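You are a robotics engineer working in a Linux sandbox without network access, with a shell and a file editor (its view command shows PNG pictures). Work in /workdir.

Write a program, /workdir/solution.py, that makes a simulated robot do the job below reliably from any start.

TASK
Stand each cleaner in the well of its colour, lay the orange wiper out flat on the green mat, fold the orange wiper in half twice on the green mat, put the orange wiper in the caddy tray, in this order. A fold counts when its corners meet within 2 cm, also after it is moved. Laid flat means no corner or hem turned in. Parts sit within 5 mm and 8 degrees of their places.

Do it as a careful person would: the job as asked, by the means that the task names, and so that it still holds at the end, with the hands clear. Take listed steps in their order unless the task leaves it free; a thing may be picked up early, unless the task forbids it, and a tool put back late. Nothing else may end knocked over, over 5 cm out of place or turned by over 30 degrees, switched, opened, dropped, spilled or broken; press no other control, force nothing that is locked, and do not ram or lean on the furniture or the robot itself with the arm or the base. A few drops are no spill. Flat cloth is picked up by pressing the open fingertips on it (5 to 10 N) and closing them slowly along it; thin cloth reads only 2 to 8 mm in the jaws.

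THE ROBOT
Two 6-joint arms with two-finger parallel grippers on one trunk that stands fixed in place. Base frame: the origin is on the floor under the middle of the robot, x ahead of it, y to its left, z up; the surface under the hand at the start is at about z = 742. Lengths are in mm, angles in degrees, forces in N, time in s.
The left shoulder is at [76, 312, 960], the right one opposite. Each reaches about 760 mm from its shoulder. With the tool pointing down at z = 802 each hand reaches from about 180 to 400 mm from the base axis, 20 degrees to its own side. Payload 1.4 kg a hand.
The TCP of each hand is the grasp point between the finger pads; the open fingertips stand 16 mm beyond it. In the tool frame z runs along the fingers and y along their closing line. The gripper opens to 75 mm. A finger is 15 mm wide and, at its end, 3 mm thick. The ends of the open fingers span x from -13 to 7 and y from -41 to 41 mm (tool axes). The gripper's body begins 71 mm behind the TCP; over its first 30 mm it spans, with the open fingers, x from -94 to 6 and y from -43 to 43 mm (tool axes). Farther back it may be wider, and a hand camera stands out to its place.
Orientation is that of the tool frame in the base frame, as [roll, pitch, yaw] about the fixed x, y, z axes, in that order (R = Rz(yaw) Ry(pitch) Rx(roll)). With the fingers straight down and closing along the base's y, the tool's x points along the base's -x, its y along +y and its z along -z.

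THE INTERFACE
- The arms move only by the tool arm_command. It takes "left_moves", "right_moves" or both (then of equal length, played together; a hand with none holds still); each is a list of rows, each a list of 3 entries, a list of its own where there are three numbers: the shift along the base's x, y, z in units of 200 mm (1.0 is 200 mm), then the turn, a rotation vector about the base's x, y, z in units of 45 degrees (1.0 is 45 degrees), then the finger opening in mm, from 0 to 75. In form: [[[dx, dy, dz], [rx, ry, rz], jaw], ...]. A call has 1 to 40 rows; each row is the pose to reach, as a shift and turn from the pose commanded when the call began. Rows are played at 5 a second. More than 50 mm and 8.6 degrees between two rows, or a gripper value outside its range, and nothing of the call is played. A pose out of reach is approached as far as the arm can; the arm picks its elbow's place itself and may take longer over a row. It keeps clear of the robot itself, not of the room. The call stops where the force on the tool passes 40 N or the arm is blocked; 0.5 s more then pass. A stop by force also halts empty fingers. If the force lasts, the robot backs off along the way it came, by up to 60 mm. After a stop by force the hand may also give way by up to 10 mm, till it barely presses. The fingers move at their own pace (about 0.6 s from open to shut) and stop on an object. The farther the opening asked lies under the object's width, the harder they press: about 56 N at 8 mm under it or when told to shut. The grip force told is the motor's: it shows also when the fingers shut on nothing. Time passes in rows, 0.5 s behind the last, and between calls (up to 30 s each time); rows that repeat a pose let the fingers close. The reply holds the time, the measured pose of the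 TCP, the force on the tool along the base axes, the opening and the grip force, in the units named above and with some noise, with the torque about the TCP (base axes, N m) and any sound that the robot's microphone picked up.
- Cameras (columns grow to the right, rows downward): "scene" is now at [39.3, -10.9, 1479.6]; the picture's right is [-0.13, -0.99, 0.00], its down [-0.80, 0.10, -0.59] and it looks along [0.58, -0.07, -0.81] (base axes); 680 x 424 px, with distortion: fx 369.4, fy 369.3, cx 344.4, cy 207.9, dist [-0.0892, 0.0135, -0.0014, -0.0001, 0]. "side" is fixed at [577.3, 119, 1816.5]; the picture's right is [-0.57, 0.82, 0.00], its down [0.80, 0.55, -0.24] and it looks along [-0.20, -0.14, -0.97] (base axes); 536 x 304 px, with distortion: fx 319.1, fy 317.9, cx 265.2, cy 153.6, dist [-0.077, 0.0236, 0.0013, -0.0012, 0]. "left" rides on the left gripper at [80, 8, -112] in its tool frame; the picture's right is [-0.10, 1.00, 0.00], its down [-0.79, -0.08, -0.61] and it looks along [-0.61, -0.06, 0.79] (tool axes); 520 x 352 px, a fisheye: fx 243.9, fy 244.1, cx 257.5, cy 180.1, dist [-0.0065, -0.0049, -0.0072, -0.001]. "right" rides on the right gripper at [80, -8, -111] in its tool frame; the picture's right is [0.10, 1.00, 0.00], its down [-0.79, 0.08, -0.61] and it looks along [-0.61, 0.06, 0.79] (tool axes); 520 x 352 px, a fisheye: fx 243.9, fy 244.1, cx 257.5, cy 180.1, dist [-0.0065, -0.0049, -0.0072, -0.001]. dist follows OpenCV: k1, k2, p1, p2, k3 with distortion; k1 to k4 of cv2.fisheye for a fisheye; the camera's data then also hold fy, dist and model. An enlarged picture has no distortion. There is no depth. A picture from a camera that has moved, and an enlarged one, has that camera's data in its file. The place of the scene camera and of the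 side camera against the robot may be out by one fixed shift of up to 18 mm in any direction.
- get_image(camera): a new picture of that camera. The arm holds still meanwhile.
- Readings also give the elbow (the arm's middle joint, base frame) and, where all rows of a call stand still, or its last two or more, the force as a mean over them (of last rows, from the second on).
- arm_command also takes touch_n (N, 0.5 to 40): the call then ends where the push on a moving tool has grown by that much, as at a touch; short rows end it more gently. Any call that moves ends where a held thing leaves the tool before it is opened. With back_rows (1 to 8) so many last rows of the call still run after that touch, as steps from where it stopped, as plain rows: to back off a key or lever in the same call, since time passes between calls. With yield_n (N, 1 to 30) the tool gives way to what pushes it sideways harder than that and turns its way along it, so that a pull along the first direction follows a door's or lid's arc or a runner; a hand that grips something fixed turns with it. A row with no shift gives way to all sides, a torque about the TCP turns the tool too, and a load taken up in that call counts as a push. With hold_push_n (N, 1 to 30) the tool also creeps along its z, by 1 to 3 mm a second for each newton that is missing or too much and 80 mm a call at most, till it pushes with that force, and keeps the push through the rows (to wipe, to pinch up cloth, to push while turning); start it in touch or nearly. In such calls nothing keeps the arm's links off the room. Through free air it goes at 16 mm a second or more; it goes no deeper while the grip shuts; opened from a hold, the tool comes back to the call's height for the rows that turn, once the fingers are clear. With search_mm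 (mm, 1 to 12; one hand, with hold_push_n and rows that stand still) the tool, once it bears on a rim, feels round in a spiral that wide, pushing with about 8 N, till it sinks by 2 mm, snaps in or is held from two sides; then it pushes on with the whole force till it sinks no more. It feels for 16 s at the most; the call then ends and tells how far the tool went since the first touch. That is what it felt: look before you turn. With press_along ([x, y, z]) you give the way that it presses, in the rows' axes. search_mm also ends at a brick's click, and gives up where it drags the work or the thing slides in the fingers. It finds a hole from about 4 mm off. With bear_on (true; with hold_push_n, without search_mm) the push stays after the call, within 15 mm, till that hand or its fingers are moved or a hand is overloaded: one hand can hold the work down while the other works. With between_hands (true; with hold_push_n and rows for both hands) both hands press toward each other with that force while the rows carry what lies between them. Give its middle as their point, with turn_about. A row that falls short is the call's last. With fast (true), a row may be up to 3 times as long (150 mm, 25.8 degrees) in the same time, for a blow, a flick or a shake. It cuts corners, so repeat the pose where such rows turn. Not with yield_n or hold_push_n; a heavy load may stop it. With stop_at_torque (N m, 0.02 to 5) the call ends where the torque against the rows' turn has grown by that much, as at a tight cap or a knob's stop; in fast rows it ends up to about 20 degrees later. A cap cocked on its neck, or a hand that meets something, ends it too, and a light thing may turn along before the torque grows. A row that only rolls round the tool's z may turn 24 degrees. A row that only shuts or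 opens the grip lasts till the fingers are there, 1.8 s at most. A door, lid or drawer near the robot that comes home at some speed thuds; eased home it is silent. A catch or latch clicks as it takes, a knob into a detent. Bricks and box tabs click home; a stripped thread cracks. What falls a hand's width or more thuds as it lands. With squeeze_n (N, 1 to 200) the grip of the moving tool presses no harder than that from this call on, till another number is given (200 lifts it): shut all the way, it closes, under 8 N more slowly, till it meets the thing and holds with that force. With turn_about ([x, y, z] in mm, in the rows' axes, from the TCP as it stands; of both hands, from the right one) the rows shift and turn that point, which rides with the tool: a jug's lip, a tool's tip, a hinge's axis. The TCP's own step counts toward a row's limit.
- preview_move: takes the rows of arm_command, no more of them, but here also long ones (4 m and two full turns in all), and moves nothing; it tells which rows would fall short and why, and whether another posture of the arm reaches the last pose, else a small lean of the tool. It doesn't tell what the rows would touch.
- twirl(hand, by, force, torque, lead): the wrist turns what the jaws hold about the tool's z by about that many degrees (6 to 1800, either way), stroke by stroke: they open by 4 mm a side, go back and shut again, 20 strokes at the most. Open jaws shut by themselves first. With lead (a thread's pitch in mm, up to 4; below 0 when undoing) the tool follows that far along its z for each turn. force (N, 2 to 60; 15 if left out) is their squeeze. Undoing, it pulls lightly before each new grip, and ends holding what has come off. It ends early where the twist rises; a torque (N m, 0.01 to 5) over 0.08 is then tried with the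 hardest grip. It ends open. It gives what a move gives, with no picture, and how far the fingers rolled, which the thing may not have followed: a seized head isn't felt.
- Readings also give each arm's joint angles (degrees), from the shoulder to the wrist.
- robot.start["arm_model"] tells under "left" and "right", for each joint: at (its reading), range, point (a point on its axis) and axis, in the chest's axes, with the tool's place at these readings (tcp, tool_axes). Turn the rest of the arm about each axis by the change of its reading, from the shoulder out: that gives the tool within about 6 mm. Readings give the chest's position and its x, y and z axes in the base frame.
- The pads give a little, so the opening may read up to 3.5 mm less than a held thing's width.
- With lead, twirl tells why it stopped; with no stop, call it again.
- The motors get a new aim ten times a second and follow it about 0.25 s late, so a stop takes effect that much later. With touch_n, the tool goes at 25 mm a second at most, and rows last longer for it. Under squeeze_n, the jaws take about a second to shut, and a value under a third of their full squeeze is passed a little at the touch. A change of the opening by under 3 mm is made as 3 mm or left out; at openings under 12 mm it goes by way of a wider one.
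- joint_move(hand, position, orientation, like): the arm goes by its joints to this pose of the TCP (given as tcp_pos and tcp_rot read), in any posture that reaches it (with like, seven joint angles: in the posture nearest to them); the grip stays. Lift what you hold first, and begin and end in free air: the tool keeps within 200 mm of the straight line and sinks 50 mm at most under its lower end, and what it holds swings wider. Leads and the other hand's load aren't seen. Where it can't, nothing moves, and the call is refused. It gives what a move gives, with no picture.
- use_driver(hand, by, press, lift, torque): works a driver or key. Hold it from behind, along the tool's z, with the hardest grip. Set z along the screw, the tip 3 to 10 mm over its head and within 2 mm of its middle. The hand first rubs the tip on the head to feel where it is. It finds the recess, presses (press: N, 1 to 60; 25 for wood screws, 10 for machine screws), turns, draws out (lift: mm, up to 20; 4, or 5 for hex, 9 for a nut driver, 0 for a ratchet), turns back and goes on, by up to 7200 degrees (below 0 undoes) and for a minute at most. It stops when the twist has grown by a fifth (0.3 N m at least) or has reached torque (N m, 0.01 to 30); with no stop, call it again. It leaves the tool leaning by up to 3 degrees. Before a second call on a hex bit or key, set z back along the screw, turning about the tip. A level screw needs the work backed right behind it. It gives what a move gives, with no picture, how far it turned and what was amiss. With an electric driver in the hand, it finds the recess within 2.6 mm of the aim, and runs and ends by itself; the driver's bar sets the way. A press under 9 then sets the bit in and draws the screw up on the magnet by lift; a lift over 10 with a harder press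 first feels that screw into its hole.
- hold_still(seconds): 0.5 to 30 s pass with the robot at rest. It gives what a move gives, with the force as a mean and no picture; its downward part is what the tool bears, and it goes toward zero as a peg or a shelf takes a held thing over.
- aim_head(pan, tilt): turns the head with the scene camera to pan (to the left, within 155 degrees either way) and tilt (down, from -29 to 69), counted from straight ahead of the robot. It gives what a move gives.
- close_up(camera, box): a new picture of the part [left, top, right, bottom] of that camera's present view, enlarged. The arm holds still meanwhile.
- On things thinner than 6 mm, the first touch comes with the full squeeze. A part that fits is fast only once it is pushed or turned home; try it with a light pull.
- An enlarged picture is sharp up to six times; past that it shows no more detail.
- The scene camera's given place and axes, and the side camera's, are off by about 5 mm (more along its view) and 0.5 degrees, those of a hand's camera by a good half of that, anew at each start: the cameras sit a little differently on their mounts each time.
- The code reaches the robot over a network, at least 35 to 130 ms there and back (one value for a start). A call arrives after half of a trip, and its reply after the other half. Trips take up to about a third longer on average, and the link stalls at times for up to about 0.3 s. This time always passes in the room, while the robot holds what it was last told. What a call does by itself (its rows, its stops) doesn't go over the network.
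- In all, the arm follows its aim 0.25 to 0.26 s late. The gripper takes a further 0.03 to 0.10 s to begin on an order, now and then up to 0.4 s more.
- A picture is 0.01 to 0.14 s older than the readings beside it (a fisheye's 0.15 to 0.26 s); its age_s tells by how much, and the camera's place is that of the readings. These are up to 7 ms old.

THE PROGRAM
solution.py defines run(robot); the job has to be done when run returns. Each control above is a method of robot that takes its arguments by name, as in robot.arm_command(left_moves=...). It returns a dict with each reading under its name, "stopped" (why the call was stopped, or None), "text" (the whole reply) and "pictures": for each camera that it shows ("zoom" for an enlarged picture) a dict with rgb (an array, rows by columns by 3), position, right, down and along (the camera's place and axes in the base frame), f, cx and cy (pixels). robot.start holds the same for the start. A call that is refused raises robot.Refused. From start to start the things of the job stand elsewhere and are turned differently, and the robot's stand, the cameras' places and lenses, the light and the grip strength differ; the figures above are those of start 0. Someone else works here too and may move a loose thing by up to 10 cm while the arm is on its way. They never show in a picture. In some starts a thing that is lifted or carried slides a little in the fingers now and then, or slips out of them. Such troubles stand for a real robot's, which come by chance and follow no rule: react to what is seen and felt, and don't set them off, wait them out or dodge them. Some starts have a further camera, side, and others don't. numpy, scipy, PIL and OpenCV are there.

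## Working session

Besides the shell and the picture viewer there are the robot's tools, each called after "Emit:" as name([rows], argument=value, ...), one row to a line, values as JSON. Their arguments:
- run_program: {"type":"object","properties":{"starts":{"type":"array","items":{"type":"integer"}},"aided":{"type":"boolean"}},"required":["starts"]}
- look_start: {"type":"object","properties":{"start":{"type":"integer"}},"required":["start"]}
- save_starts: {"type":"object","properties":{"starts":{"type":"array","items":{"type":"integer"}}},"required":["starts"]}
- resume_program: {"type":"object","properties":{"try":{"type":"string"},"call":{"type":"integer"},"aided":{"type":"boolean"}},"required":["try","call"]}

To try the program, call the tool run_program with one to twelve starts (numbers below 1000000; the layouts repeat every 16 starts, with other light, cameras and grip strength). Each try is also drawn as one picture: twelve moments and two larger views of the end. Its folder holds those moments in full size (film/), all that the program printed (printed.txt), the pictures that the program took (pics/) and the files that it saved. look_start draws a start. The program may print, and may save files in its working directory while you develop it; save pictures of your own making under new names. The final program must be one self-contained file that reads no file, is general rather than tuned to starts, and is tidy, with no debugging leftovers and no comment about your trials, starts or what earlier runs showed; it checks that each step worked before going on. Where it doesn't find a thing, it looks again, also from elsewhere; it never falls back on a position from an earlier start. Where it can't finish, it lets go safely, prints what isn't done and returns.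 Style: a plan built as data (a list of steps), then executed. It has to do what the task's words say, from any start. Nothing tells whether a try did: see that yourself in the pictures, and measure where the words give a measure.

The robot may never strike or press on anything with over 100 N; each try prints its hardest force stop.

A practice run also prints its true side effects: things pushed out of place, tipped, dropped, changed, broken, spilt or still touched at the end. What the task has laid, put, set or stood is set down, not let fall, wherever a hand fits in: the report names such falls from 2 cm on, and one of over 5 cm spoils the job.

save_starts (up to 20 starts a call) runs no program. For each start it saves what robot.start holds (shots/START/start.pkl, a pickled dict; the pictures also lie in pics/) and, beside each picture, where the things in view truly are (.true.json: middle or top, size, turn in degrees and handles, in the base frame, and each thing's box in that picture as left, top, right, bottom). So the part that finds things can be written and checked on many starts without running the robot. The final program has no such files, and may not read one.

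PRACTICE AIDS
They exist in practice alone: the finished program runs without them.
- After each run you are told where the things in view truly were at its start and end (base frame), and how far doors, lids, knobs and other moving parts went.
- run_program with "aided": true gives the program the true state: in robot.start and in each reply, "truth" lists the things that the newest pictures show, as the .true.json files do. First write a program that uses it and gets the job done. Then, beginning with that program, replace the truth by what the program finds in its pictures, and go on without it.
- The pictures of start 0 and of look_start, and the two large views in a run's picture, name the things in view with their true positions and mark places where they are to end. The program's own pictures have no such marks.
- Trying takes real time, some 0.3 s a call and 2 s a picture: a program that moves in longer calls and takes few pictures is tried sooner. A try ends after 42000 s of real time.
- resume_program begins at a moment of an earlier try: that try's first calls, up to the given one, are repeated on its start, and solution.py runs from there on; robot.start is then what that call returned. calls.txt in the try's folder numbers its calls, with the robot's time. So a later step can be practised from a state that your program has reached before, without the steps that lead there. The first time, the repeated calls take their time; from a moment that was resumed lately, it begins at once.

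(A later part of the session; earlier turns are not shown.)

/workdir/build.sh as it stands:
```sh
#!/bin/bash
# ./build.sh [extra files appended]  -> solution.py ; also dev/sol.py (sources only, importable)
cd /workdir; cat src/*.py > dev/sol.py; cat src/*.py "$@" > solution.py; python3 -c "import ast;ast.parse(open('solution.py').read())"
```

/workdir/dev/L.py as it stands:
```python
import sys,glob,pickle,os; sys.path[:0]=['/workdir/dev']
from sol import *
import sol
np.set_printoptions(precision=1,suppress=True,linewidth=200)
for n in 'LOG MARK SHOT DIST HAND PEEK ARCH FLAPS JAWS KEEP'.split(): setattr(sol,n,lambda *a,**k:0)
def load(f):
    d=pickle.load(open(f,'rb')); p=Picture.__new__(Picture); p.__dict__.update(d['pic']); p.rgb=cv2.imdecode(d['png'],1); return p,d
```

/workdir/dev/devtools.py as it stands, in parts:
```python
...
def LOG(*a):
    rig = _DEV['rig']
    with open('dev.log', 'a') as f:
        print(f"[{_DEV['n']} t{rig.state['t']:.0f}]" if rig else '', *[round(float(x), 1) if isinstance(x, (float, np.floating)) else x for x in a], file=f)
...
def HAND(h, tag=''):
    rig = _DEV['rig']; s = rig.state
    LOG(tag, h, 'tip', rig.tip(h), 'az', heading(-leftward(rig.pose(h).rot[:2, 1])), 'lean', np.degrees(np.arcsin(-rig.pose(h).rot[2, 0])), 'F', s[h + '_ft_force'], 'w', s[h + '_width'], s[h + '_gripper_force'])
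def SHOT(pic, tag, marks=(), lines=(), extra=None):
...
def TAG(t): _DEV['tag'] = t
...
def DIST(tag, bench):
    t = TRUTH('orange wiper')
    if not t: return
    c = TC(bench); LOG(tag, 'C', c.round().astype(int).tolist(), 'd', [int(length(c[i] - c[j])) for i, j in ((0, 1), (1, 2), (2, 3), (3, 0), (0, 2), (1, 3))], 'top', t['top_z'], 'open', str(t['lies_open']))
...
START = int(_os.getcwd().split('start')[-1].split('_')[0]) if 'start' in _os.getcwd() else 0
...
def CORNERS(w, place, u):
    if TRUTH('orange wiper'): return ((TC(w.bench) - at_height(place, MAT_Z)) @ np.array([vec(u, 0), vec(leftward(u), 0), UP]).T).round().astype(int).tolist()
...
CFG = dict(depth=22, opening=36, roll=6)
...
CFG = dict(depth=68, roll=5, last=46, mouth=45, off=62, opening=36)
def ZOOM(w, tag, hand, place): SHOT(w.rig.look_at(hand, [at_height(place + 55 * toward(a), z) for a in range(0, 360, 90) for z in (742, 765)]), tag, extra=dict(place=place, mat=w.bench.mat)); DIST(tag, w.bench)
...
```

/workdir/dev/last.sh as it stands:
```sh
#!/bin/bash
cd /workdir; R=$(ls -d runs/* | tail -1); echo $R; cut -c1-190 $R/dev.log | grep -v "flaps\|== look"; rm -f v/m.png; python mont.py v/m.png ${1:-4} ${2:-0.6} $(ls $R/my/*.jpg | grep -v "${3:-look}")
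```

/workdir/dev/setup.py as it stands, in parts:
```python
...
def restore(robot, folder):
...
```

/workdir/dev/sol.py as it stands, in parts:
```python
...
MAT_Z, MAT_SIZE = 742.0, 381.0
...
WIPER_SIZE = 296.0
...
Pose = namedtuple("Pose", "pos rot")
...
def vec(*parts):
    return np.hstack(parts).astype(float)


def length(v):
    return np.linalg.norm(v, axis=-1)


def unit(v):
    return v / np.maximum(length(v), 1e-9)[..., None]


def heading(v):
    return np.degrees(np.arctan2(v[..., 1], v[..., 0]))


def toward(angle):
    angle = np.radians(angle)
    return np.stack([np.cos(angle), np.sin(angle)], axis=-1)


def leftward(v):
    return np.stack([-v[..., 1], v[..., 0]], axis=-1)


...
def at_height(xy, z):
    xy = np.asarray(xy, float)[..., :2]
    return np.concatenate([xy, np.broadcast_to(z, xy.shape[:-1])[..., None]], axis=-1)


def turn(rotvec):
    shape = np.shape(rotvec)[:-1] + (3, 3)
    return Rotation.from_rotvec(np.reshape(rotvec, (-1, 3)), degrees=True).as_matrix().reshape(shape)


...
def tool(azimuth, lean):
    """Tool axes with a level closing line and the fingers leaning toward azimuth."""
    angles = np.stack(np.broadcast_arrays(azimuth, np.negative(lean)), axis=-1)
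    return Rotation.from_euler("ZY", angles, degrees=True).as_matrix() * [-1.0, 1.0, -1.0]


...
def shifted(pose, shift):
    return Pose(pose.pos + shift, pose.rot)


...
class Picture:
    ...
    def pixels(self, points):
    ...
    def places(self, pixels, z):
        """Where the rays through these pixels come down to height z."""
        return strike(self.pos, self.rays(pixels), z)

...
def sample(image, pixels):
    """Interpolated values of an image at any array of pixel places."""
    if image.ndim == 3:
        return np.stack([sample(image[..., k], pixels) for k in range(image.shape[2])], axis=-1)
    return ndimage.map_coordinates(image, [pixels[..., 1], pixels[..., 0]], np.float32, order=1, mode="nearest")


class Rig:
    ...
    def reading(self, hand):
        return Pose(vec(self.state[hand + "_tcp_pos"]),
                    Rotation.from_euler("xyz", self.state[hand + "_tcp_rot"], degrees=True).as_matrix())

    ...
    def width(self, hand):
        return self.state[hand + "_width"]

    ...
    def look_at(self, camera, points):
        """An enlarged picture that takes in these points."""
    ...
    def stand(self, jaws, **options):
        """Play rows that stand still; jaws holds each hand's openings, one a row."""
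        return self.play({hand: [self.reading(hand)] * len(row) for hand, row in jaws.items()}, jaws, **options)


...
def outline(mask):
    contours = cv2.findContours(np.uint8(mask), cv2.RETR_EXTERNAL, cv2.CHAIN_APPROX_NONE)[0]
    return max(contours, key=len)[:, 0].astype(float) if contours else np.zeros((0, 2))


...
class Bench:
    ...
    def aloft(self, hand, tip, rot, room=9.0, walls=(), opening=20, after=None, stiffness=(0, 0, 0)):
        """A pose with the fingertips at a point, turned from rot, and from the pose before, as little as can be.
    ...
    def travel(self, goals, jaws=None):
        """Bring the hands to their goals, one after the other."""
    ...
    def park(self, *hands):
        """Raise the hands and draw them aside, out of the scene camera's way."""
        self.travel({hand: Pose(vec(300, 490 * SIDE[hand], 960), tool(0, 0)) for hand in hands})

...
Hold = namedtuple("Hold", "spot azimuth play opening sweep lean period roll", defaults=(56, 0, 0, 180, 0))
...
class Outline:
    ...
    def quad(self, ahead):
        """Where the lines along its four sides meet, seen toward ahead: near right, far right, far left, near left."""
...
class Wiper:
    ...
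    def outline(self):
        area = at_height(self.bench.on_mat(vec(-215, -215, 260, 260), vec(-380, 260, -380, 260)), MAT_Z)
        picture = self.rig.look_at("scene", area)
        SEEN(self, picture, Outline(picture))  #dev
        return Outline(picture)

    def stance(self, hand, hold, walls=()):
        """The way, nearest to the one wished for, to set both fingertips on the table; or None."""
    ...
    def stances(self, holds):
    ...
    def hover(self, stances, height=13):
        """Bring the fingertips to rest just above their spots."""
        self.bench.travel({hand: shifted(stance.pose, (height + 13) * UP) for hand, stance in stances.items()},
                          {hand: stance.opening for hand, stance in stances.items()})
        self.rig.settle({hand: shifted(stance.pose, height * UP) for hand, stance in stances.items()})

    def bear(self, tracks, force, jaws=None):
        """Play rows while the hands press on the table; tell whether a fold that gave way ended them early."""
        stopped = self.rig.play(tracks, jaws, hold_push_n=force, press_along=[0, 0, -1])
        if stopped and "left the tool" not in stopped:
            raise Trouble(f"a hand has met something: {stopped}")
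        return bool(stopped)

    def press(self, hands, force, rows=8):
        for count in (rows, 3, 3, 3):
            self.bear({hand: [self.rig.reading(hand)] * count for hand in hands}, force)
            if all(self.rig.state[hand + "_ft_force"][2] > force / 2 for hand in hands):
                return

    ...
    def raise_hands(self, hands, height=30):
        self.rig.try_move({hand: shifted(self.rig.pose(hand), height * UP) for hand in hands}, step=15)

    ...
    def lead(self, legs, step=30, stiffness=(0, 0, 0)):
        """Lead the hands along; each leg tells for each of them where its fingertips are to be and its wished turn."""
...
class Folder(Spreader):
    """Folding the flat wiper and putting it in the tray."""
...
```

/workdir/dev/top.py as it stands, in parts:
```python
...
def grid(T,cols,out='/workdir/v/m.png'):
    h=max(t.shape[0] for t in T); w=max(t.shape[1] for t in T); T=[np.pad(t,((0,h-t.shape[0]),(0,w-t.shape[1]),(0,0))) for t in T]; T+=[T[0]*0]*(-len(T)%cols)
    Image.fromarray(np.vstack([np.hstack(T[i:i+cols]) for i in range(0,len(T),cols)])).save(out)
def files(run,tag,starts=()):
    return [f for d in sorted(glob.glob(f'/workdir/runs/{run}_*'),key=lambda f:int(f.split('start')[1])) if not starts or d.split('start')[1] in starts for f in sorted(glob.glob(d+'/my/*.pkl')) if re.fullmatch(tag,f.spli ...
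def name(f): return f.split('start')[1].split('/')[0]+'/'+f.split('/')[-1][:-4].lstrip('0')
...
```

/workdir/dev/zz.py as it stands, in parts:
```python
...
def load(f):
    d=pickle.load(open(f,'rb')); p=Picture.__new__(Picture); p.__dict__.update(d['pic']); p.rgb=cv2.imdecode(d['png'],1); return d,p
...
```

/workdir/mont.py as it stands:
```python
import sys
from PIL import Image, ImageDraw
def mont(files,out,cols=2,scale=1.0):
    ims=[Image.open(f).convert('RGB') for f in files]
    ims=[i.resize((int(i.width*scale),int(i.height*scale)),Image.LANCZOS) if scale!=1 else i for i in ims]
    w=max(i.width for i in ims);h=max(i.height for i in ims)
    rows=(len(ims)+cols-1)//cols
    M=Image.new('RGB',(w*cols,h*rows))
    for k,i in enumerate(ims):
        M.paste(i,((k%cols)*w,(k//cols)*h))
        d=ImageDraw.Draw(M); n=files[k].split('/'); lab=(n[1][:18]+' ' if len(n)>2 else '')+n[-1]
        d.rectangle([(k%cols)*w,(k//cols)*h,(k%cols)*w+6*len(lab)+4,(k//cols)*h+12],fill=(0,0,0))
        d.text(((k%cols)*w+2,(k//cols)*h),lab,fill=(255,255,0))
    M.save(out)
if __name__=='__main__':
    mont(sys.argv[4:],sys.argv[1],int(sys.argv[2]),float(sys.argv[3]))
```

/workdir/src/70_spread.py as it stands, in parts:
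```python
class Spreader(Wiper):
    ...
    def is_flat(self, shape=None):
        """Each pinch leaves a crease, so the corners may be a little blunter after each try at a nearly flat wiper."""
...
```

```bash
cd /workdir/dev && cat seq.py top.py | head -60; cd .. ; for s in 133 142 146 147 138; do echo "--- $s"; awk '/FLAT/{f=1} f' runs/084_start$s/dev.log | grep -v "near \|flaps" | cut -c1-200 | grep "swung\|short\|laid\|quarter\|== look\|crease\|taken\|tow\|tray\|lip"; done
```

```text
import sys,glob,re
for f in sorted(glob.glob(f'/workdir/runs/{sys.argv[1]}_*/dev.log'),key=lambda f:int(f.split('start')[1].split('/')[0])):
    out=[]
    for l in open(f):
        m=re.search(r'== (\w+) ([\d.]+) C .* d (\[.*\]) top .* open ([\d.]+)',l)
        if m and m[1] in('half','quarter','tray'): d=eval(m[3]); out.append(f"{m[1][0].upper()}{sorted(d)[:2] if m[1]=='half' else max(d)}".replace(' ',''))
        elif m and m[1] not in('look','trouble'): out.append(f"{m[1][0]}{round(100*float(m[4]))}")
        elif 'TROUBLE' in l: out.append('!'+('miss' if 'missed' in l else 'slip' if 'left the tool' in l or 'slipped' in l else l.split('TROUBLE')[1].strip()[:34].replace(' ','_')))
        elif 'FLAT' in l: out.append('~F' if 'NEARLY' in l else 'F')
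        elif 'SEATED' in l: out.append('|')
        elif 'CRASH' in l: out.append('CRASH')
    print(f.split('start')[1].split('/')[0],*out)
"""top.py RUN tagregex minopen maxopen cols px [starts] : rectified top views"""
import re
from L import *
from PIL import Image
def grid(T,cols,out='/workdir/v/m.png'):
    h=max(t.shape[0] for t in T); w=max(t.shape[1] for t in T); T=[np.pad(t,((0,h-t.shape[0]),(0,w-t.shape[1]),(0,0))) for t in T]; T+=[T[0]*0]*(-len(T)%cols)
    Image.fromarray(np.vstack([np.hstack(T[i:i+cols]) for i in range(0,len(T),cols)])).save(out)
def files(run,tag,starts=()):
    return [f for d in sorted(glob.glob(f'/workdir/runs/{run}_*'),key=lambda f:int(f.split('start')[1])) if not starts or d.split('start')[1] in starts for f in sorted(glob.glob(d+'/my/*.pkl')) if re.fullmatch(tag,f.split('/')[-1][4:-4])]
def name(f): return f.split('start')[1].split('/')[0]+'/'+f.split('/')[-1][:-4].lstrip('0')
def topview(f,px,half=185):
    p,d=load(f); e=d['extra']; t=d['truth']['orange wiper']; c=np.array(t['own_corners'])+vec(e['mat']-d['truth']['green mat']['top'][:2],0); mid=(e['border'].max(0)+e['border'].min(0))/2
    s=np.linspace(half,-half,px); G=mid+np.stack(np.meshgrid(s,s,indexing='ij'),-1); im=sample(p.rgb,p.pixels(at_height(G,745.))); im=np.ascontiguousarray(np.uint8(np.clip(im*235/np.percentile(im[px//3:2*px//3,px//3:2*px//3,0],95),0,255)))
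    P=lambda xy:tuple(np.int32((half-(xy-mid))[::-1]/2/half*px))
    for k,q in enumerate(c):
        a=P(p.places(p.pixels(q),745.)); cv2.circle(im,a,2,(0,0,255),-1); cv2.putText(im,f'{k}:{q[2]-743:.0f}',(int(np.clip(a[0]-10+(18 if a[0]<px/2 else -22),0,px-30)),a[1]+(26 if a[1]<px/2 else -18)),0,.36,(0,0,160))
    for q in e.get('spots',[]): cv2.drawMarker(im,P(q),(255,255,255),0,7)
    cv2.putText(im,f"{name(f)} {100*t['lies_open']:.0f}",(2,10),0,.38,(255,255,0)); return im
if __name__=='__main__':
    a=sys.argv; F=[f for f in files(a[1],a[2],a[7:]) if load(f)[1]['extra'] and float(a[3])<=load(f)[1]['truth']['orange wiper']['lies_open']<=float(a[4])]
    grid([topview(f,int(a[6])) for f in F],int(a[5])); print(len(F))
--- 133
[395 t745] == look 0.971 C [[236, 29, 743], [527, 28, 744], [526, -254, 756], [240, -257, 743]] d [291, 282, 286, 286, 405, 404] top 756.0 open 0.97
[414 t780] == look 0.504 C [[273, -27, 743], [270, -30, 743], [277, -322, 743], [278, -319, 745]] d [4, 292, 3, 292, 295, 289] top 771.0 open 0.5
[417 t789] == swung 0.244 C [[276, -24, 743], [270, -30, 743], [266, -46, 764], [270, -79, 746]] d [8, 26, 37, 55, 32, 49] top 777.0 open 0.26
[417 t789] short 0.0 long 0.0
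[419 t790] laid C [[276, -24, 743], [270, -30, 743], [267, -44, 763], [271, -77, 746]] d [8, 24, 37, 53, 29, 47] top 778.0 open 0.26
[423 t796] == look 0.247 C [[276, -24, 743], [270, -30, 743], [266, -46, 762], [271, -77, 746]] d [8, 25, 35, 53, 30, 47] top 777.0 open 0.27
[423 t796] quarter? [147.7 149.3 145.2 144.1] [3.1 2.2 3.4 0.5]
[424 t796] == look 0.247 C [[276, -24, 743], [270, -30, 743], [266, -46, 762], [271, -77, 746]] d [8, 25, 35, 53, 30, 47] top 777.0 open 0.27
[429 t804] crease C [[276, -24, 743], [270, -30, 743], [266, -46, 762], [271, -77, 746]] d [8, 25, 35, 53, 30, 47] top 777.0 open 0.26
[429 t804] lip [0.7 9.8 2.2]
[431 t806] crease C [[276, -24, 743], [270, -30, 743], [261, -49, 767], [271, -77, 745]] d [8, 31, 36, 53, 37, 47] top 776.0 open 0.26
[431 t806] lip [ 0.1 18.4  9.9]
[433 t808] taken C [[276, -24, 743], [270, -30, 743], [262, -47, 765], [271, -77, 745]] d [8, 28, 37, 53, 34, 47] top 777.0 open 0.24
[445 t827] tow C [[362, 21, 743], [368, 26, 743], [380, 33, 760], [370, 71, 759]] d [7, 21, 39, 53, 27, 47] top 806.0 open 0.22
[452 t840] == tray 0.0 C [[393, 129, 746], [396, 134, 745], [408, 148, 758], [391, 187, 747]] d [5, 22, 43, 58, 27, 53] top 770.0 open 0.26
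--- 142
[302 t584] == look 0.961 C [[253, 28, 743], [540, 26, 752], [537, -248, 765], [267, -260, 753]] d [287, 274, 270, 288, 396, 395] top 765.0 open 0.96
[323 t621] == look 0.500 C [[275, 26, 743], [277, 22, 743], [273, -270, 743], [282, -259, 765]] d [4, 292, 26, 285, 296, 281] top 771.0 open 0.49
[326 t630] == swung 0.250 C [[279, 28, 743], [277, 22, 743], [272, 10, 761], [275, -3, 757]] d [6, 22, 13, 34, 26, 28] top 778.0 open 0.26
[326 t630] short 0.0 long -1.2
[328 t631] laid C [[279, 28, 743], [277, 22, 743], [276, 15, 762], [278, 1, 758]] d [6, 20, 14, 30, 23, 25] top 778.0 open 0.26
[332 t638] == look 0.249 C [[279, 28, 743], [277, 22, 743], [276, 15, 762], [278, 1, 758]] d [6, 20, 14, 30, 23, 25] top 766.0 open 0.26
[332 t638] quarter? [151.  144.5 148.3 150.1] [5.2 5.  3.5 5.1]
[333 t638] == look 0.249 C [[279, 28, 743], [277, 22, 743], [276, 15, 762], [278, 1, 758]] d [6, 20, 14, 30, 23, 25] top 766.0 open 0.26
[338 t647] crease C [[279, 28, 743], [277, 22, 743], [276, 15, 762], [278, 1, 758]] d [6, 20, 14, 30, 23, 25] top 768.0 open 0.26
[338 t647] lip [-0.6 12.   2.6]
[340 t649] crease C [[279, 28, 743], [277, 22, 743], [269, 3, 764], [277, 0, 757]] d [6, 29, 11, 31, 34, 26] top 772.0 open 0.26
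[340 t649] lip [ 1.7 12.2  3.8]
[342 t651] taken C [[280, 21, 743], [278, 16, 743], [268, -6, 764], [276, -9, 757]] d [5, 32, 11, 33, 36, 28] top 792.0 open 0.24
[354 t671] tow C [[399, 70, 743], [401, 77, 743], [406, 85, 764], [402, 93, 762]] d [7, 23, 9, 29, 26, 24] top 820.0 open 0.21
[361 t694] == tray 0.0 C [[408, 169, 745], [411, 175, 745], [416, 186, 761], [413, 196, 759]] d [6, 20, 10, 30, 24, 25] top 768.0 open 0.25
--- 146
[377 t702] == look 0.958 C [[550, -74, 758], [262, -65, 743], [246, -355, 743], [525, -358, 762]] d [288, 290, 279, 285, 414, 394] top 762.0 open 0.95
[440 t832] == look 0.523 C [[310, -69, 743], [277, -91, 743], [278, -387, 743], [279, -361, 743]] d [39, 296, 26, 293, 319, 270] top 765.0 open 0.52
[441 t832] == look 0.523 C [[310, -69, 743], [277, -91, 743], [278, -387, 743], [279, -361, 743]] d [39, 296, 26, 293, 319, 270] top 765.0 open 0.52
[443 t832] == look 0.523 C [[310, -69, 743], [277, -91, 743], [278, -387, 743], [279, -361, 743]] d [39, 296, 26, 293, 319, 270] top 765.0 open 0.52
[502 t960] == look 0.952 C [[545, -72, 758], [261, -65, 743], [251, -359, 743], [537, -351, 755]] d [284, 294, 286, 279, 411, 397] top 758.0 open 0.95
[503 t960] == look 0.952 C [[545, -72, 758], [261, -65, 743], [251, -359, 743], [537, -351, 755]] d [284, 294, 286, 279, 411, 397] top 758.0 open 0.95
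[526 t1007] == look 0.510 C [[280, -81, 743], [272, -92, 743], [280, -388, 743], [276, -375, 743]] d [13, 296, 13, 294, 307, 283] top 768.0 open 0.5
[529 t1016] == swung 0.254 C [[281, -81, 743], [273, -89, 743], [261, -98, 745], [264, -111, 761]] d [11, 15, 20, 38, 26, 29] top 774.0 open 0.27
[529 t1016] short 5.2 long -17.8
[531 t1017] laid C [[280, -81, 743], [273, -89, 743], [268, -78, 745], [272, -92, 763]] d [10, 12, 23, 24, 12, 20] top 774.0 open 0.27
[535 t1024] == look 0.259 C [[281, -81, 743], [273, -89, 743], [268, -79, 745], [272, -92, 763]] d [11, 11, 22, 24, 13, 20] top 763.0 open 0.27
[535 t1024] quarter? [148.5 151.6 154.6 149. ] [3.6 2.  7.2 1.2]
[536 t1024] == look 0.259 C [[281, -81, 743], [273, -89, 743], [268, -79, 745], [272, -92, 763]] d [11, 11, 22, 24, 13, 20] top 763.0 open 0.27
[541 t1033] crease C [[281, -81, 743], [273, -89, 743], [268, -79, 745], [272, -92, 763]] d [11, 11, 22, 24, 13, 20] top 763.0 open 0.27
[541 t1033] lip [ 1.1 10.2  2.6]
[543 t1035] crease C [[280, -81, 743], [273, -89, 743], [269, -79, 745], [269, -105, 763]] d [10, 10, 31, 33, 11, 25] top 766.0 open 0.27
[543 t1035] lip [ 0.1 16.1  7.9]
[545 t1037] taken C [[282, -83, 743], [275, -91, 743], [272, -81, 744], [270, -107, 763]] d [10, 10, 32, 33, 10, 26] top 775.0 open 0.25
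[557 t1058] tow C [[399, -79, 743], [404, -74, 744], [403, -83, 745], [403, -64, 767]] d [7, 9, 29, 28, 6, 25] top 809.0 open 0.23
[564 t1071] == tray 0.0 C [[406, 13, 745], [410, 16, 745], [411, 10, 750], [410, 35, 766]] d [5, 7, 29, 30, 7, 28] top 767.0 open 0.26
--- 147
[347 t682] == look 0.971 C [[520, -23, 754], [237, -47, 743], [245, -329, 743], [525, -307, 758]] d [284, 282, 281, 284, 411, 388] top 759.0 open 0.96
[379 t746] == look 0.514 C [[263, -46, 743], [260, -54, 744], [259, -348, 744], [263, -340, 743]] d [8, 294, 9, 294, 302, 286] top 770.0 open 0.51
[382 t754] == swung 0.255 C [[263, -46, 743], [263, -49, 745], [251, -60, 756], [252, -77, 763]] d [3, 19, 18, 38, 22, 35] top 773.0 open 0.27
[382 t754] short 0.0 long -5.9
[384 t755] laid C [[263, -46, 743], [263, -49, 745], [254, -51, 755], [255, -68, 763]] d [3, 13, 18, 30, 15, 27] top 772.0 open 0.26
[388 t762] == look 0.251 C [[263, -46, 743], [263, -49, 745], [254, -51, 755], [255, -68, 763]] d [3, 13, 18, 30, 15, 27] top 764.0 open 0.26
[388 t762] quarter? [146.4 145.3 155.  147.8] [3.1 1.4 3.6 7.6]
[389 t762] == look 0.251 C [[263, -46, 743], [263, -49, 745], [254, -51, 755], [255, -68, 763]] d [3, 13, 18, 30, 15, 27] top 764.0 open 0.26
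[394 t770] crease C [[263, -46, 743], [263, -49, 745], [254, -51, 755], [255, -68, 763]] d [3, 13, 18, 30, 15, 27] top 765.0 open 0.26
[394 t770] lip [-0.1  9.7  2.2]
[396 t772] crease C [[263, -46, 743], [264, -54, 745], [258, -57, 757], [259, -74, 765]] d [8, 13, 18, 35, 18, 28] top 766.0 open 0.24
[396 t772] lip [-0.5 16.8  7.7]
[398 t774] taken C [[263, -46, 743], [265, -55, 745], [259, -59, 757], [260, -76, 765]] d [9, 14, 18, 37, 19, 29] top 771.0 open 0.24
[410 t795] tow C [[360, -26, 743], [359, -3, 747], [357, -11, 758], [356, 0, 767]] d [23, 13, 14, 35, 21, 20] top 801.0 open 0.22
[417 t809] == tray 0.0 C [[362, 54, 746], [364, 75, 747], [361, 73, 759], [358, 86, 763]] d [21, 12, 13, 36, 23, 20] top 767.0 open 0.25
--- 138
[231 t395] == look 0.977 C [[231, -309, 743], [235, -17, 743], [530, -30, 750], [520, -304, 753]] d [292, 295, 274, 289, 409, 404] top 754.0 open 0.97
[255 t438] == look 0.513 C [[256, -343, 749], [262, -49, 743], [273, -46, 745], [257, -340, 743]] d [294, 11, 294, 6, 297, 291] top 768.0 open 0.49
[258 t446] == swung 0.259 C [[246, -68, 745], [264, -47, 743], [273, -46, 743], [251, -80, 756]] d [27, 9, 42, 17, 34, 37] top 776.0 open 0.27
[258 t446] short 13.4 long -24.7
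[260 t448] laid C [[263, -39, 747], [264, -47, 744], [273, -46, 743], [267, -51, 758]] d [8, 9, 16, 16, 12, 14] top 776.0 open 0.25
[264 t454] == look 0.264 C [[263, -39, 748], [264, -47, 744], [273, -46, 743], [267, -51, 758]] d [9, 9, 16, 16, 13, 14] top 761.0 open 0.26
[264 t454] quarter? [153.4 151.7 153.2 152. ] [5.8 3.2 4.8 2.7]
[265 t454] == look 0.264 C [[263, -39, 748], [264, -47, 744], [273, -46, 743], [267, -51, 758]] d [9, 9, 16, 16, 13, 14] top 761.0 open 0.26
[272 t463] crease C [[263, -39, 748], [264, -47, 744], [273, -46, 743], [267, -51, 758]] d [9, 9, 16, 16, 13, 14] top 761.0 open 0.26
[272 t463] lip [ 1.  11.3  2.3]
[274 t465] crease C [[263, -39, 748], [264, -47, 744], [273, -46, 743], [268, -52, 758]] d [9, 9, 16, 17, 13, 15] top 763.0 open 0.26
[274 t465] lip [ 0.1 17.3  8.1]
[276 t467] taken C [[264, -49, 747], [264, -55, 743], [272, -54, 743], [268, -63, 758]] d [7, 8, 17, 18, 10, 17] top 774.0 open 0.24
[288 t486] tow C [[338, -27, 745], [343, -21, 744], [340, -22, 743], [330, -19, 761]] d [7, 3, 20, 19, 5, 21] top 804.0 open 0.22
[295 t500] == tray 0.0 C [[343, 64, 750], [346, 67, 747], [345, 68, 745], [337, 78, 760]] d [5, 2, 19, 18, 6, 19] top 766.0 open 0.26
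```

```bash
cd /workdir/dev && cat > sw.py <<'EOF'
"""sw.py RUN tag cols px [starts]: top view of the corner region"""
from top import *
def view(f,px,half=115):
    p,d=load(f); e=d['extra']; t=d['truth']['orange wiper']; c=np.array(t['own_corners'])+vec(e['mat']-d['truth']['green mat']['top'][:2],0); mid=(e['border'].max(0)+e['border'].min(0))/2
    s=np.linspace(half,-half,px); G=mid+np.stack(np.meshgrid(s,s,indexing='ij'),-1); im=sample(p.rgb,p.pixels(at_height(G,745.))); im=np.ascontiguousarray(np.uint8(np.clip(im*235/np.percentile(im[px//3:2*px//3,px//3:2*px//3,0],95),0,255)))
    P=lambda xy:tuple(np.int32((half-(xy-mid))[::-1]/2/half*px))
    for k,q in enumerate(c):
        a=P(p.places(p.pixels(q),745.)); cv2.circle(im,a,2,(0,0,255),-1); cv2.putText(im,f'{k}:{q[2]-743:.0f}',(a[0]+4,a[1]-6-12*k),0,.36,(0,0,160))
    cv2.putText(im,f"{name(f)}",(2,10),0,.38,(255,255,0)); return im
if __name__=='__main__':
    a=sys.argv; F=files(a[1],a[2],a[5:]); grid([view(f,int(a[4])) for f in F],int(a[3])); print(len(F))
EOF
python sw.py 084 swung 4 380
```

```text
10
```

View /workdir/v/m.png

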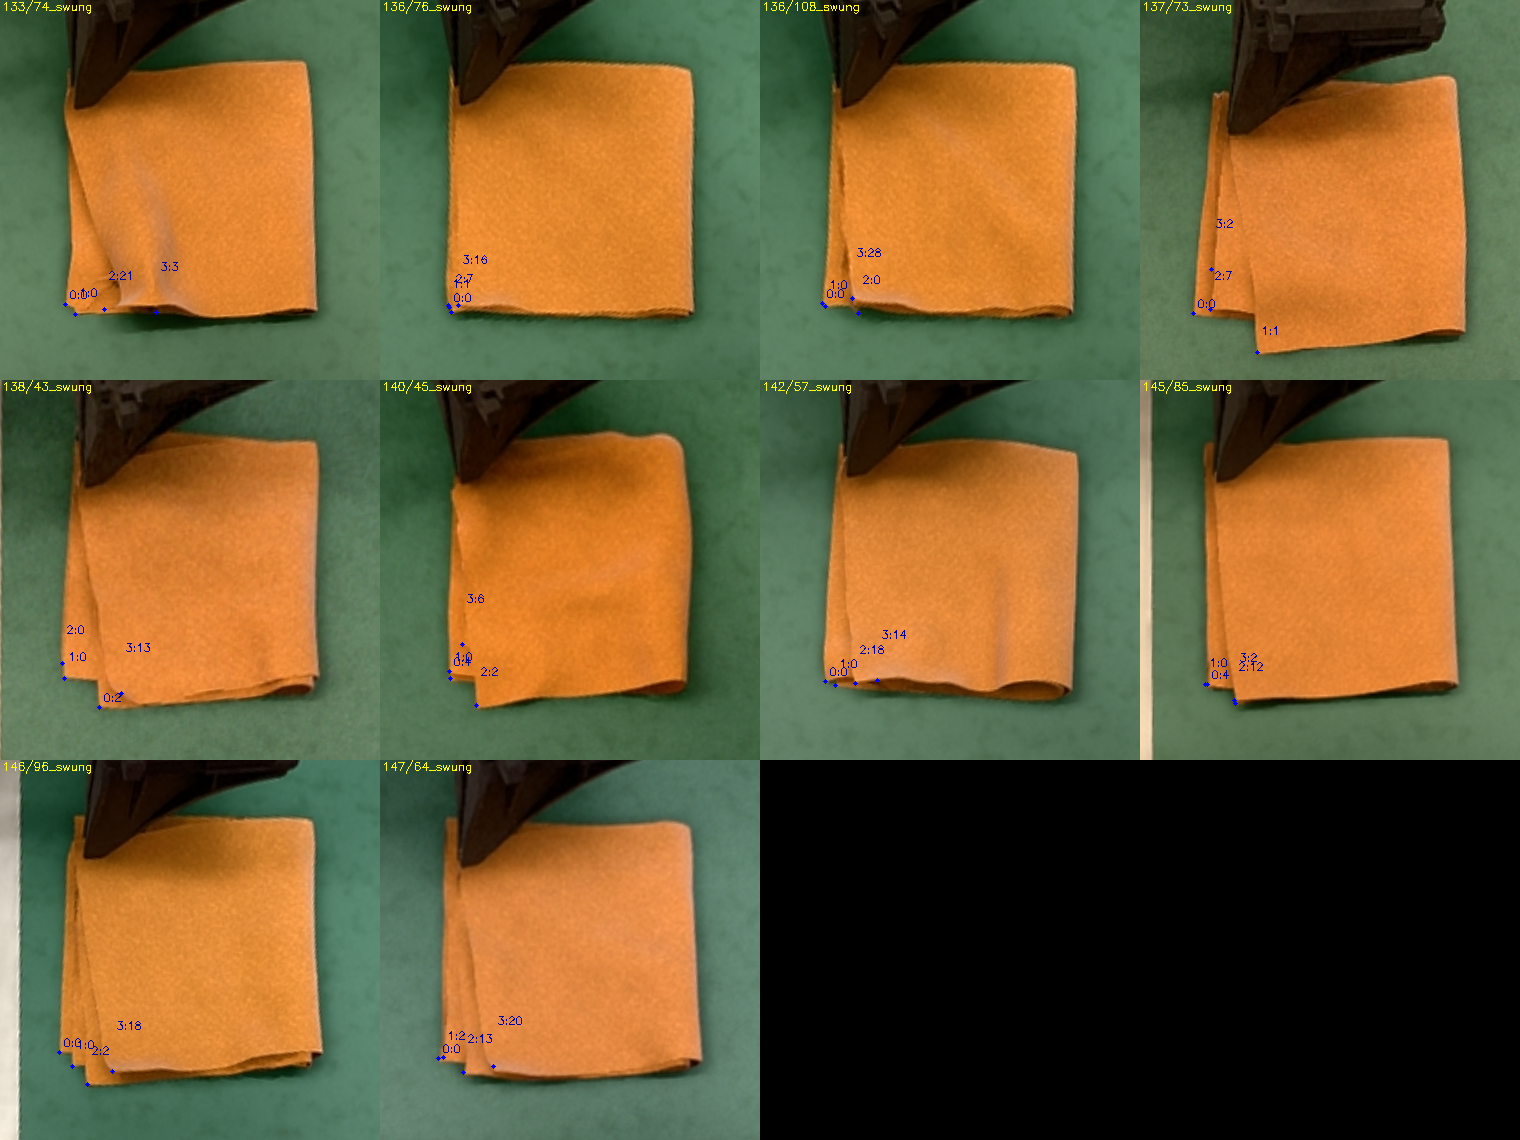

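```bash
cd /workdir
grep -h -B3 "FLAT" runs/08[0-4]_*/dev.log | grep "== look" | sed 's/.*C //; s/ d .*//' | python -c "
import sys,numpy as np
R=[]
for l in sys.stdin:
    c=np.array(eval(l)); m=c.mean(0); o=[np.argmax((c-m)[:,:2]@d) for d in ([-1,-1],[1,-1],[1,1],[-1,1])]
    R.append(tuple(c[o,2]-743)+(o[1],))
for r in sorted(set(R),key=lambda r:(r[4]%2,r[1])): print([int(x) for x in r],end=' ')
"
cat > dev/expZ.py <<'EOF'

def sideview(w, place, tag, az=90, lean=32):
    rig, bench = w.rig, w.bench
    bench.travel({'right': bench.aloft('right', at_height(place - 50 * toward(az), MAT_Z + 30), tool(az, lean))}, {'right': 75})
    SHOT(rig.look_at('right', [at_height(place + 50 * toward(a), z) for a in (az + 90, az - 90) for z in (742, 765)]), tag); DIST(tag, bench)

def run2(robot):
    rig, bench, _ = restore(robot, f'/workdir/runs/084_start{START}'); w = Folder(bench)
    shape = w.outline(); q = shape.quad(0); ahead = unit(q[1] - q[0]); left = leftward(ahead)
    corner = q[0] + (0.3 * length(q[1] - q[0]) + 0.7 * WIPER_SIZE) * ahead
    LOG('corner', corner, q[1], CORNERS(w, corner, ahead))
    sideview(w, corner - 25 * ahead, 'side')
    sideview(w, corner + 20 * left, 'side', az=20)
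    a, b, s = CFG['a'], CFG['b'], CFG['s']
    hold = Hold(corner - (a + b) / 2 * ahead + s * left, heading(ahead) + 90, 3, b - a, sweep=1, period=360)
    st = w.stances({'right': hold}); stance = st['right']; hand = 'right'
    w.hover(st, 26); ZOOM(w, 'hover', hand, hold.spot)
    w.press([hand], 6, 9); ZOOM(w, 'down', hand, hold.spot); HAND(hand, f'down {hold.spot}')
    jaws = np.linspace(rig.width(hand), CFG['shut'], 7)
    w.bear({hand: [shifted(rig.reading(hand), stance.shift * (jaws[0] - j) / stance.opening) for j in jaws]}, 6, {hand: jaws}); ZOOM(w, 'shut', hand, hold.spot)
    jaws = np.linspace(rig.width(hand), b - a + 6, 8)
    w.bear({hand: [shifted(rig.reading(hand), stance.shift * (jaws[0] - j) / stance.opening) for j in jaws]}, 6, {hand: jaws}); ZOOM(w, 'open', hand, hold.spot)
    w.raise_hands([hand], 40)
    sideview(w, corner - 25 * ahead, 'side')
    bench.park(hand); TAG('after'); w.is_flat(); LOG(CORNERS(w, corner, ahead))
EOF
echo "CFG.update(a=5, b=52, s=14, shut=8)" >> dev/devtools.py; ./build.sh dev/devtools.py dev/setup.py dev/expZ.py
```

```text
[12, 0, 0, 1, 0] [3, 0, 15, 20, 2] [1, 0, 17, 1, 2] [5, 7, 18, 4, 2] [0, 13, 1, 0, 2] [10, 22, 9, 0, 2] [1, 10, 8, 0, 3] [0, 10, 7, 0, 3] [9, 12, 10, 0, 3] [0, 12, 15, 0, 3] [0, 15, 11, 0, 3] [1, 17, 9, 0, 1] 
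```

Emit:
resume_program(try="084_start142", call=302, aided=true)

```text
start 142: the program ran to its end; ended at 614 s after 23 calls; force stops 0; side effects: none; picture: runs/085_start142/film.png
truly, at the start (base frame, mm): contact cleaner can middle [682.0, 131.0, 802.0], turned 47.0 degrees; alcohol bottle middle [740.0, 215.0, 790.0], turned 22.0 degrees; swab tube middle [551.0, 196.0, 785.0], turned 41.0 degrees; grease pen middle [540.0, 322.0, 795.0], turned -89.0 degrees; orange wiper middle [376.0, -100.0, 767.0], its own corners [[460.0, -80.0, 743.0], [405.0, -141.0, 743.0], [326.0, -117.0, 778.0], [401.0, -23.0, 752.0]], 18% lying open; green mat top [410.0, -95.0, 742.0], turned 90.0 degrees; caddy tray top [344.0, 230.0, 744.0], turned 90.0 degrees; blue lead middle [344.0, 533.0, 743.0]; black lead middle [344.0, 431.0, 743.0]; brown lead middle [344.0, 635.0, 743.0]; blue plug middle [472.0, 509.0, 746.0], turned -90.0 degrees; black plug middle [472.0, 455.0, 746.0], turned -90.0 degrees; blue plug middle [472.0, 557.0, 746.0], turned -90.0 degrees; black plug middle [472.0, 407.0, 746.0], turned -90.0 degrees; brown plug middle [472.0, 611.0, 746.0], turned -90.0 degrees; cleaning caddy middle [375.0, 230.0, 759.0], turned -90.0 degrees
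truly, at the end (base frame, mm): contact cleaner can middle [473.0, 297.0, 807.0], turned -4.0 degrees; alcohol bottle middle [474.0, 243.0, 795.0], turned -37.0 degrees; swab tube middle [474.0, 197.0, 790.0], turned 11.0 degrees; grease pen middle [474.0, 156.0, 800.0], turned -109.0 degrees; orange wiper middle [408.0, -112.0, 746.0], its own corners [[253.0, 24.0, 743.0], [538.0, 30.0, 751.0], [520.0, -242.0, 772.0], [293.0, -262.0, 753.0]], 90% lying open; green mat top [410.0, -95.0, 742.0], turned 90.0 degrees; caddy tray top [344.0, 230.0, 744.0], turned 90.0 degrees; blue lead middle [344.0, 533.0, 743.0]; black lead middle [344.0, 431.0, 743.0]; blue work t-shirt middle [424.0, -616.0, 786.0], its own corners (two of the hem, then the upper outer ends) [[522.0, -659.0, 742.0], [490.0, -640.0, 741.0], [520.0, -576.0, 770.0], [520.0, -591.0, 744.0]], the middle of its top edge [365.0, -595.0, 819.0], 12% lying open; brown lead middle [344.0, 635.0, 743.0]; blue plug middle [472.0, 509.0, 746.0], turned -90.0 degrees; black plug middle [472.0, 455.0, 746.0], turned -90.0 degrees; blue plug middle [472.0, 557.0, 746.0], turned -90.0 degrees; black plug middle [472.0, 407.0, 746.0], turned -90.0 degrees; brown plug middle [472.0, 611.0, 746.0], turned -90.0 degrees
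```

```bash
cd /workdir && dev/last.sh 4 0.7
```

```text
runs/085_start142
[1 t585] corner [ 557.6 -254. ] [ 554.8 -254.1] [[-293, 294, 1], [-6, 281, 10], [-20, 7, 23], [-290, 6, 11]]
[3 t589] side C [[253, 28, 743], [540, 26, 752], [537, -248, 765], [267, -260, 753]] d [287, 274, 270, 288, 396, 395] top 765.0 open 0.96
[5 t593] side C [[253, 28, 743], [540, 26, 752], [537, -248, 765], [267, -260, 753]] d [287, 274, 270, 288, 396, 395] top 765.0 open 0.96
[8 t598] hover C [[253, 28, 743], [540, 26, 752], [537, -248, 765], [267, -260, 753]] d [287, 274, 270, 288, 396, 395] top 765.0 open 0.96
[11 t601] down C [[253, 28, 743], [540, 26, 752], [536, -248, 765], [267, -260, 753]] d [287, 274, 269, 288, 395, 395] top 765.0 open 0.96
[11 t601] down [ 528.5 -241.1] right tip [ 528.2 -242.6  743.7] az 92.4 lean -0.6 F [-4.2, -0.2, 7.6] w 47.1 0.1
[12 t604]   stop: stopped in row 7 (right hand): the held thing left the tool; the commanded pose is now the measured one
[13 t604] shut C [[255, 20, 743], [540, 26, 751], [513, -235, 771], [295, -266, 753]] d [285, 263, 220, 288, 363, 381] top 771.0 open 0.89
[15 t606] open C [[255, 20, 743], [540, 26, 751], [514, -237, 771], [295, -266, 753]] d [285, 265, 221, 288, 365, 381] top 771.0 open 0.9
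[18 t610] side C [[255, 20, 743], [540, 26, 751], [522, -246, 772], [295, -266, 753]] d [285, 273, 228, 288, 378, 381] top 772.0 open 0.9
[20 t614] == after 0.898 C [[255, 20, 743], [540, 26, 751], [522, -246, 772], [295, -266, 753]] d [285, 273, 228, 288, 378, 381] top 772.0 open 0.9
[20 t614] sides [263.1 269.3 292.9 299.5] cuts [ 9.2  6.9  4.9 10. ] flaw 27.7
[20 t614] [[-291, 286, 1], [-6, 281, 9], [-35, 10, 30], [-263, -1, 11]]
```

View /workdir/v/m.png

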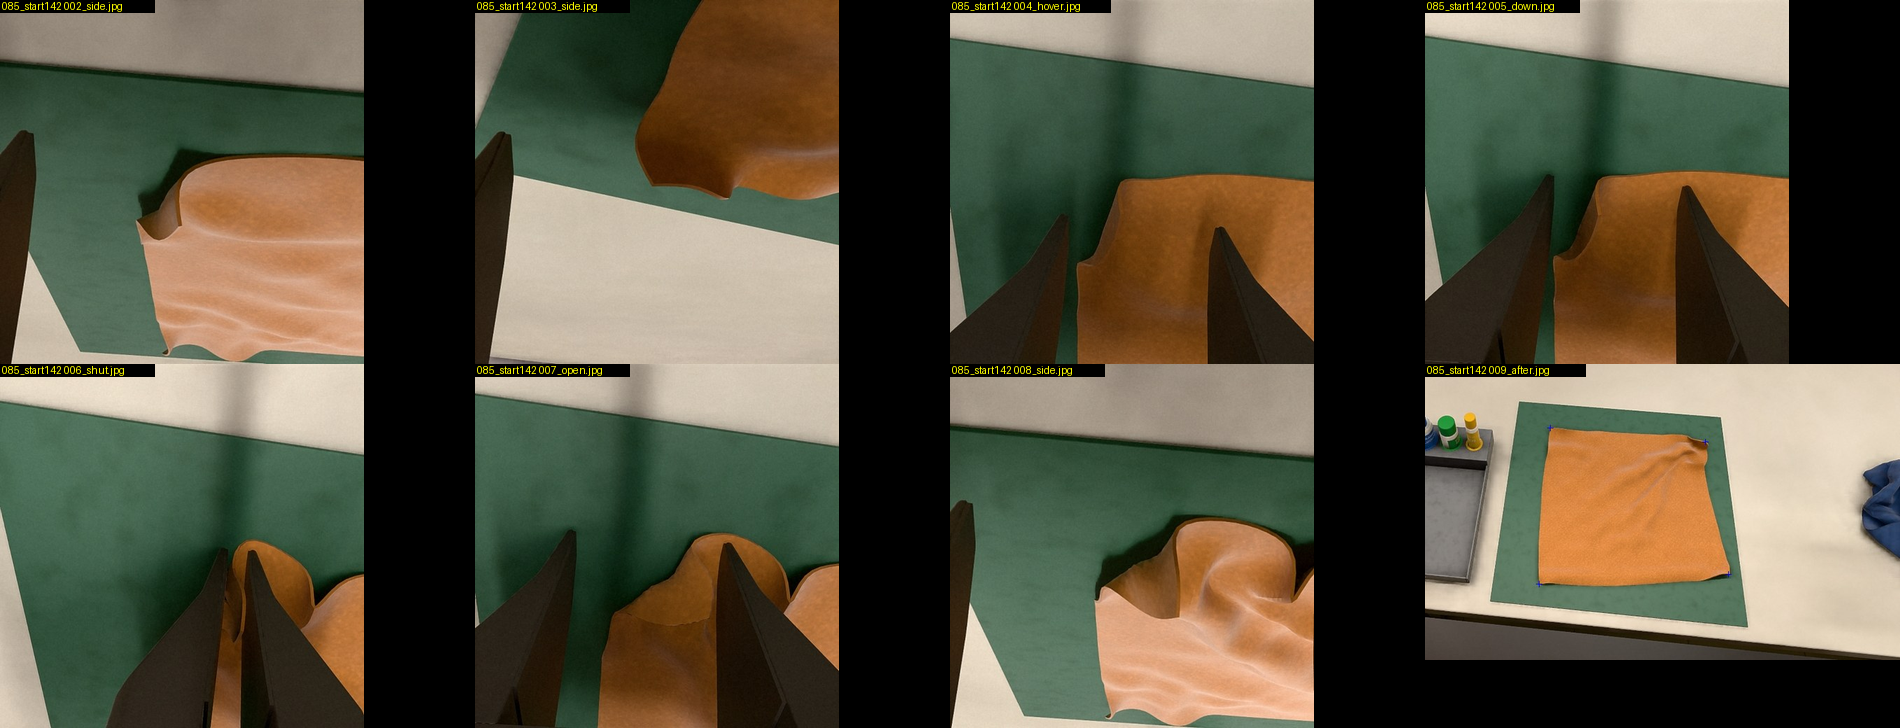

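```bash
cd /workdir && cat > dev/expZ.py <<'EOF'

def sideview(w, place, tag, az=90, lean=32):
    rig, bench = w.rig, w.bench
    bench.travel({'right': bench.aloft('right', at_height(place - 50 * toward(az), MAT_Z + 30), tool(az, lean))}, {'right': 75})
    SHOT(rig.look_at('right', [at_height(place + 50 * toward(a), z) for a in (az + 90, az - 90) for z in (742, 765)]), tag); DIST(tag, bench)

def run2(robot):
    rig, bench, _ = restore(robot, f'/workdir/runs/084_start{START}'); w = Folder(bench)
    shape = w.outline(); q = shape.quad(0); ahead = unit(q[1] - q[0]); left = leftward(ahead); hand = 'right'
    spot = q[1] - 19 * ahead + CFG['s'] * left
    LOG('spot', spot, CORNERS(w, spot, ahead))
    st = w.stances({hand: Hold(spot, heading(left), 3, 44, period=360)})
    w.hover(st, 6); ZOOM(w, 'hover', hand, spot); HAND(hand)
    rig.stand({hand: [36, 28, 20, 14, 8, 0, 0]}); ZOOM(w, 'shut', hand, spot); HAND(hand)
    A = CFG['A']; way = toward(heading(ahead) + 180 - A)
    def leg(d, h, yaw, tilt=0):
        az = heading(left) - yaw
        return {hand: Pose(at_height(spot + d * way, MAT_Z + h), turn(vec(tilt * toward(az), 0)) @ tool(az, 0))}
    out = [leg(5, 30, 0), leg(30, 55, A * .7), leg(65, 50, 1.5 * A), leg(100, 18, 2 * A)]
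    w.lead(out, 16); ZOOM(w, 'over', hand, spot + 80 * way); HAND(hand)
    w.press([hand], 3); ZOOM(w, 'pressed', hand, spot + 80 * way); HAND(hand)
    w.lead([leg(90, 25, 2 * A), leg(65, 45, 1.5 * A), leg(30, 48, A * .7, 10), leg(5, 30, 0, 20), leg(-5, 12, 0, 25)], 16); ZOOM(w, 'back', hand, spot); HAND(hand)
    rig.stand({hand: [15, 30]})
    w.lead([leg(-20, 25, 0, 25), leg(-30, 60, 0, 25)], 16)
    sideview(w, spot, 'side')
    bench.park(hand); TAG('after'); w.is_flat(); LOG(CORNERS(w, spot, ahead))
EOF
echo "CFG.update(A=15, s=16)" >> dev/devtools.py; ./build.sh dev/devtools.py dev/setup.py dev/expZ.py
```

```text
(no output)
```

Emit:
resume_program(try="084_start142", call=302, aided=true)

```text
start 142: the program ran to its end; ended at 612 s after 21 calls; force stops 0; side effects: none; picture: runs/086_start142/film.png
truly, at the start (base frame, mm): contact cleaner can middle [682.0, 131.0, 802.0], turned 47.0 degrees; alcohol bottle middle [740.0, 215.0, 790.0], turned 22.0 degrees; swab tube middle [551.0, 196.0, 785.0], turned 41.0 degrees; grease pen middle [540.0, 322.0, 795.0], turned -89.0 degrees; orange wiper middle [376.0, -100.0, 767.0], its own corners [[460.0, -80.0, 743.0], [405.0, -141.0, 743.0], [326.0, -117.0, 778.0], [401.0, -23.0, 752.0]], 18% lying open; green mat top [410.0, -95.0, 742.0], turned 90.0 degrees; caddy tray top [344.0, 230.0, 744.0], turned 90.0 degrees; blue lead middle [344.0, 533.0, 743.0]; black lead middle [344.0, 431.0, 743.0]; brown lead middle [344.0, 635.0, 743.0]; blue plug middle [472.0, 509.0, 746.0], turned -90.0 degrees; black plug middle [472.0, 455.0, 746.0], turned -90.0 degrees; blue plug middle [472.0, 557.0, 746.0], turned -90.0 degrees; black plug middle [472.0, 407.0, 746.0], turned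 -90.0 degrees; brown plug middle [472.0, 611.0, 746.0], turned -90.0 degrees; cleaning caddy middle [375.0, 230.0, 759.0], turned -90.0 degrees
truly, at the end (base frame, mm): contact cleaner can middle [473.0, 297.0, 807.0], turned -4.0 degrees; alcohol bottle middle [474.0, 243.0, 795.0], turned -37.0 degrees; swab tube middle [474.0, 197.0, 790.0], turned 11.0 degrees; grease pen middle [474.0, 156.0, 800.0], turned -109.0 degrees; orange wiper middle [404.0, -111.0, 745.0], its own corners [[252.0, 30.0, 743.0], [538.0, 29.0, 752.0], [562.0, -242.0, 748.0], [276.0, -258.0, 754.0]], 94% lying open; green mat top [410.0, -95.0, 742.0], turned 90.0 degrees; caddy tray top [344.0, 230.0, 744.0], turned 90.0 degrees; blue lead middle [344.0, 533.0, 743.0]; black lead middle [344.0, 431.0, 743.0]; blue work t-shirt middle [424.0, -616.0, 786.0], its own corners (two of the hem, then the upper outer ends) [[522.0, -659.0, 742.0], [490.0, -640.0, 741.0], [520.0, -576.0, 770.0], [520.0, -591.0, 744.0]], the middle of its top edge [365.0, -595.0, 819.0], 12% lying open; brown lead middle [344.0, 635.0, 743.0]; blue plug middle [472.0, 509.0, 746.0], turned -90.0 degrees; black plug middle [472.0, 455.0, 746.0], turned -90.0 degrees; blue plug middle [472.0, 557.0, 746.0], turned -90.0 degrees; black plug middle [472.0, 407.0, 746.0], turned -90.0 degrees; brown plug middle [472.0, 611.0, 746.0], turned -90.0 degrees
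```

```bash
cd /workdir && dev/last.sh 4 0.7
```

```text
runs/086_start142
[1 t585] spot [ 535.2 -238.9] [[-271, 278, 1], [15, 265, 10], [2, -9, 23], [-269, -10, 11]]
[4 t590] hover C [[253, 28, 743], [540, 26, 752], [537, -248, 765], [267, -260, 753]] d [287, 274, 270, 288, 396, 395] top 765.0 open 0.96
[4 t590]  right tip [ 535.8 -238.7  749.3] az 92.4 lean 0.0 F [-0.5, 0.2, 0.1] w 44.2 0.2
[6 t593] shut C [[253, 28, 743], [540, 26, 752], [532, -256, 764], [267, -260, 753]] d [287, 282, 265, 288, 398, 395] top 764.0 open 0.96
[6 t593]  right tip [ 530.3 -242.8  749.8] az 92.4 lean -1.1 F [0.9, 0.3, 3.7] w 1.8 50.3
[8 t596] over C [[253, 28, 743], [539, 26, 752], [442, -226, 770], [271, -261, 755]] d [286, 270, 175, 289, 317, 392] top 772.0 open 0.87
[8 t596]  right tip [ 445.2 -214.6  757. ] az 63.1 lean 0.9 F [-3.1, -1.3, 0.4] w 1.8 50.4
[10 t599] pressed C [[253, 28, 743], [539, 25, 752], [440, -229, 766], [271, -261, 755]] d [286, 272, 172, 289, 318, 391] top 770.0 open 0.86
[10 t599]  right tip [ 443.8 -216.7  753. ] az 62.8 lean 0.2 F [0.6, -0.5, 3.6] w 1.8 50.4
[12 t602] back C [[254, 26, 743], [540, 25, 752], [541, -248, 768], [278, -262, 755]] d [286, 273, 263, 289, 397, 388] top 768.0 open 0.93
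[12 t602]  right tip [ 540.4 -236.5  754. ] az 81.2 lean -0.1 F [-5.1, -0.9, 3.3] w 1.8 49.5
[16 t608] side C [[254, 26, 743], [540, 25, 752], [564, -246, 748], [278, -262, 754]] d [286, 272, 286, 289, 412, 388] top 758.0 open 0.94
[18 t611] == after 0.942 C [[254, 26, 743], [540, 25, 752], [564, -246, 748], [278, -262, 754]] d [286, 272, 286, 289, 412, 388] top 758.0 open 0.94
[18 t611] sides [288.1 275.6 289.8 298.5] cuts [8.9 2.9 3.3 7.6] flaw 14.3
[18 t611] [[-270, 276, 1], [15, 264, 10], [29, -8, 6], [-258, -13, 12]]
```

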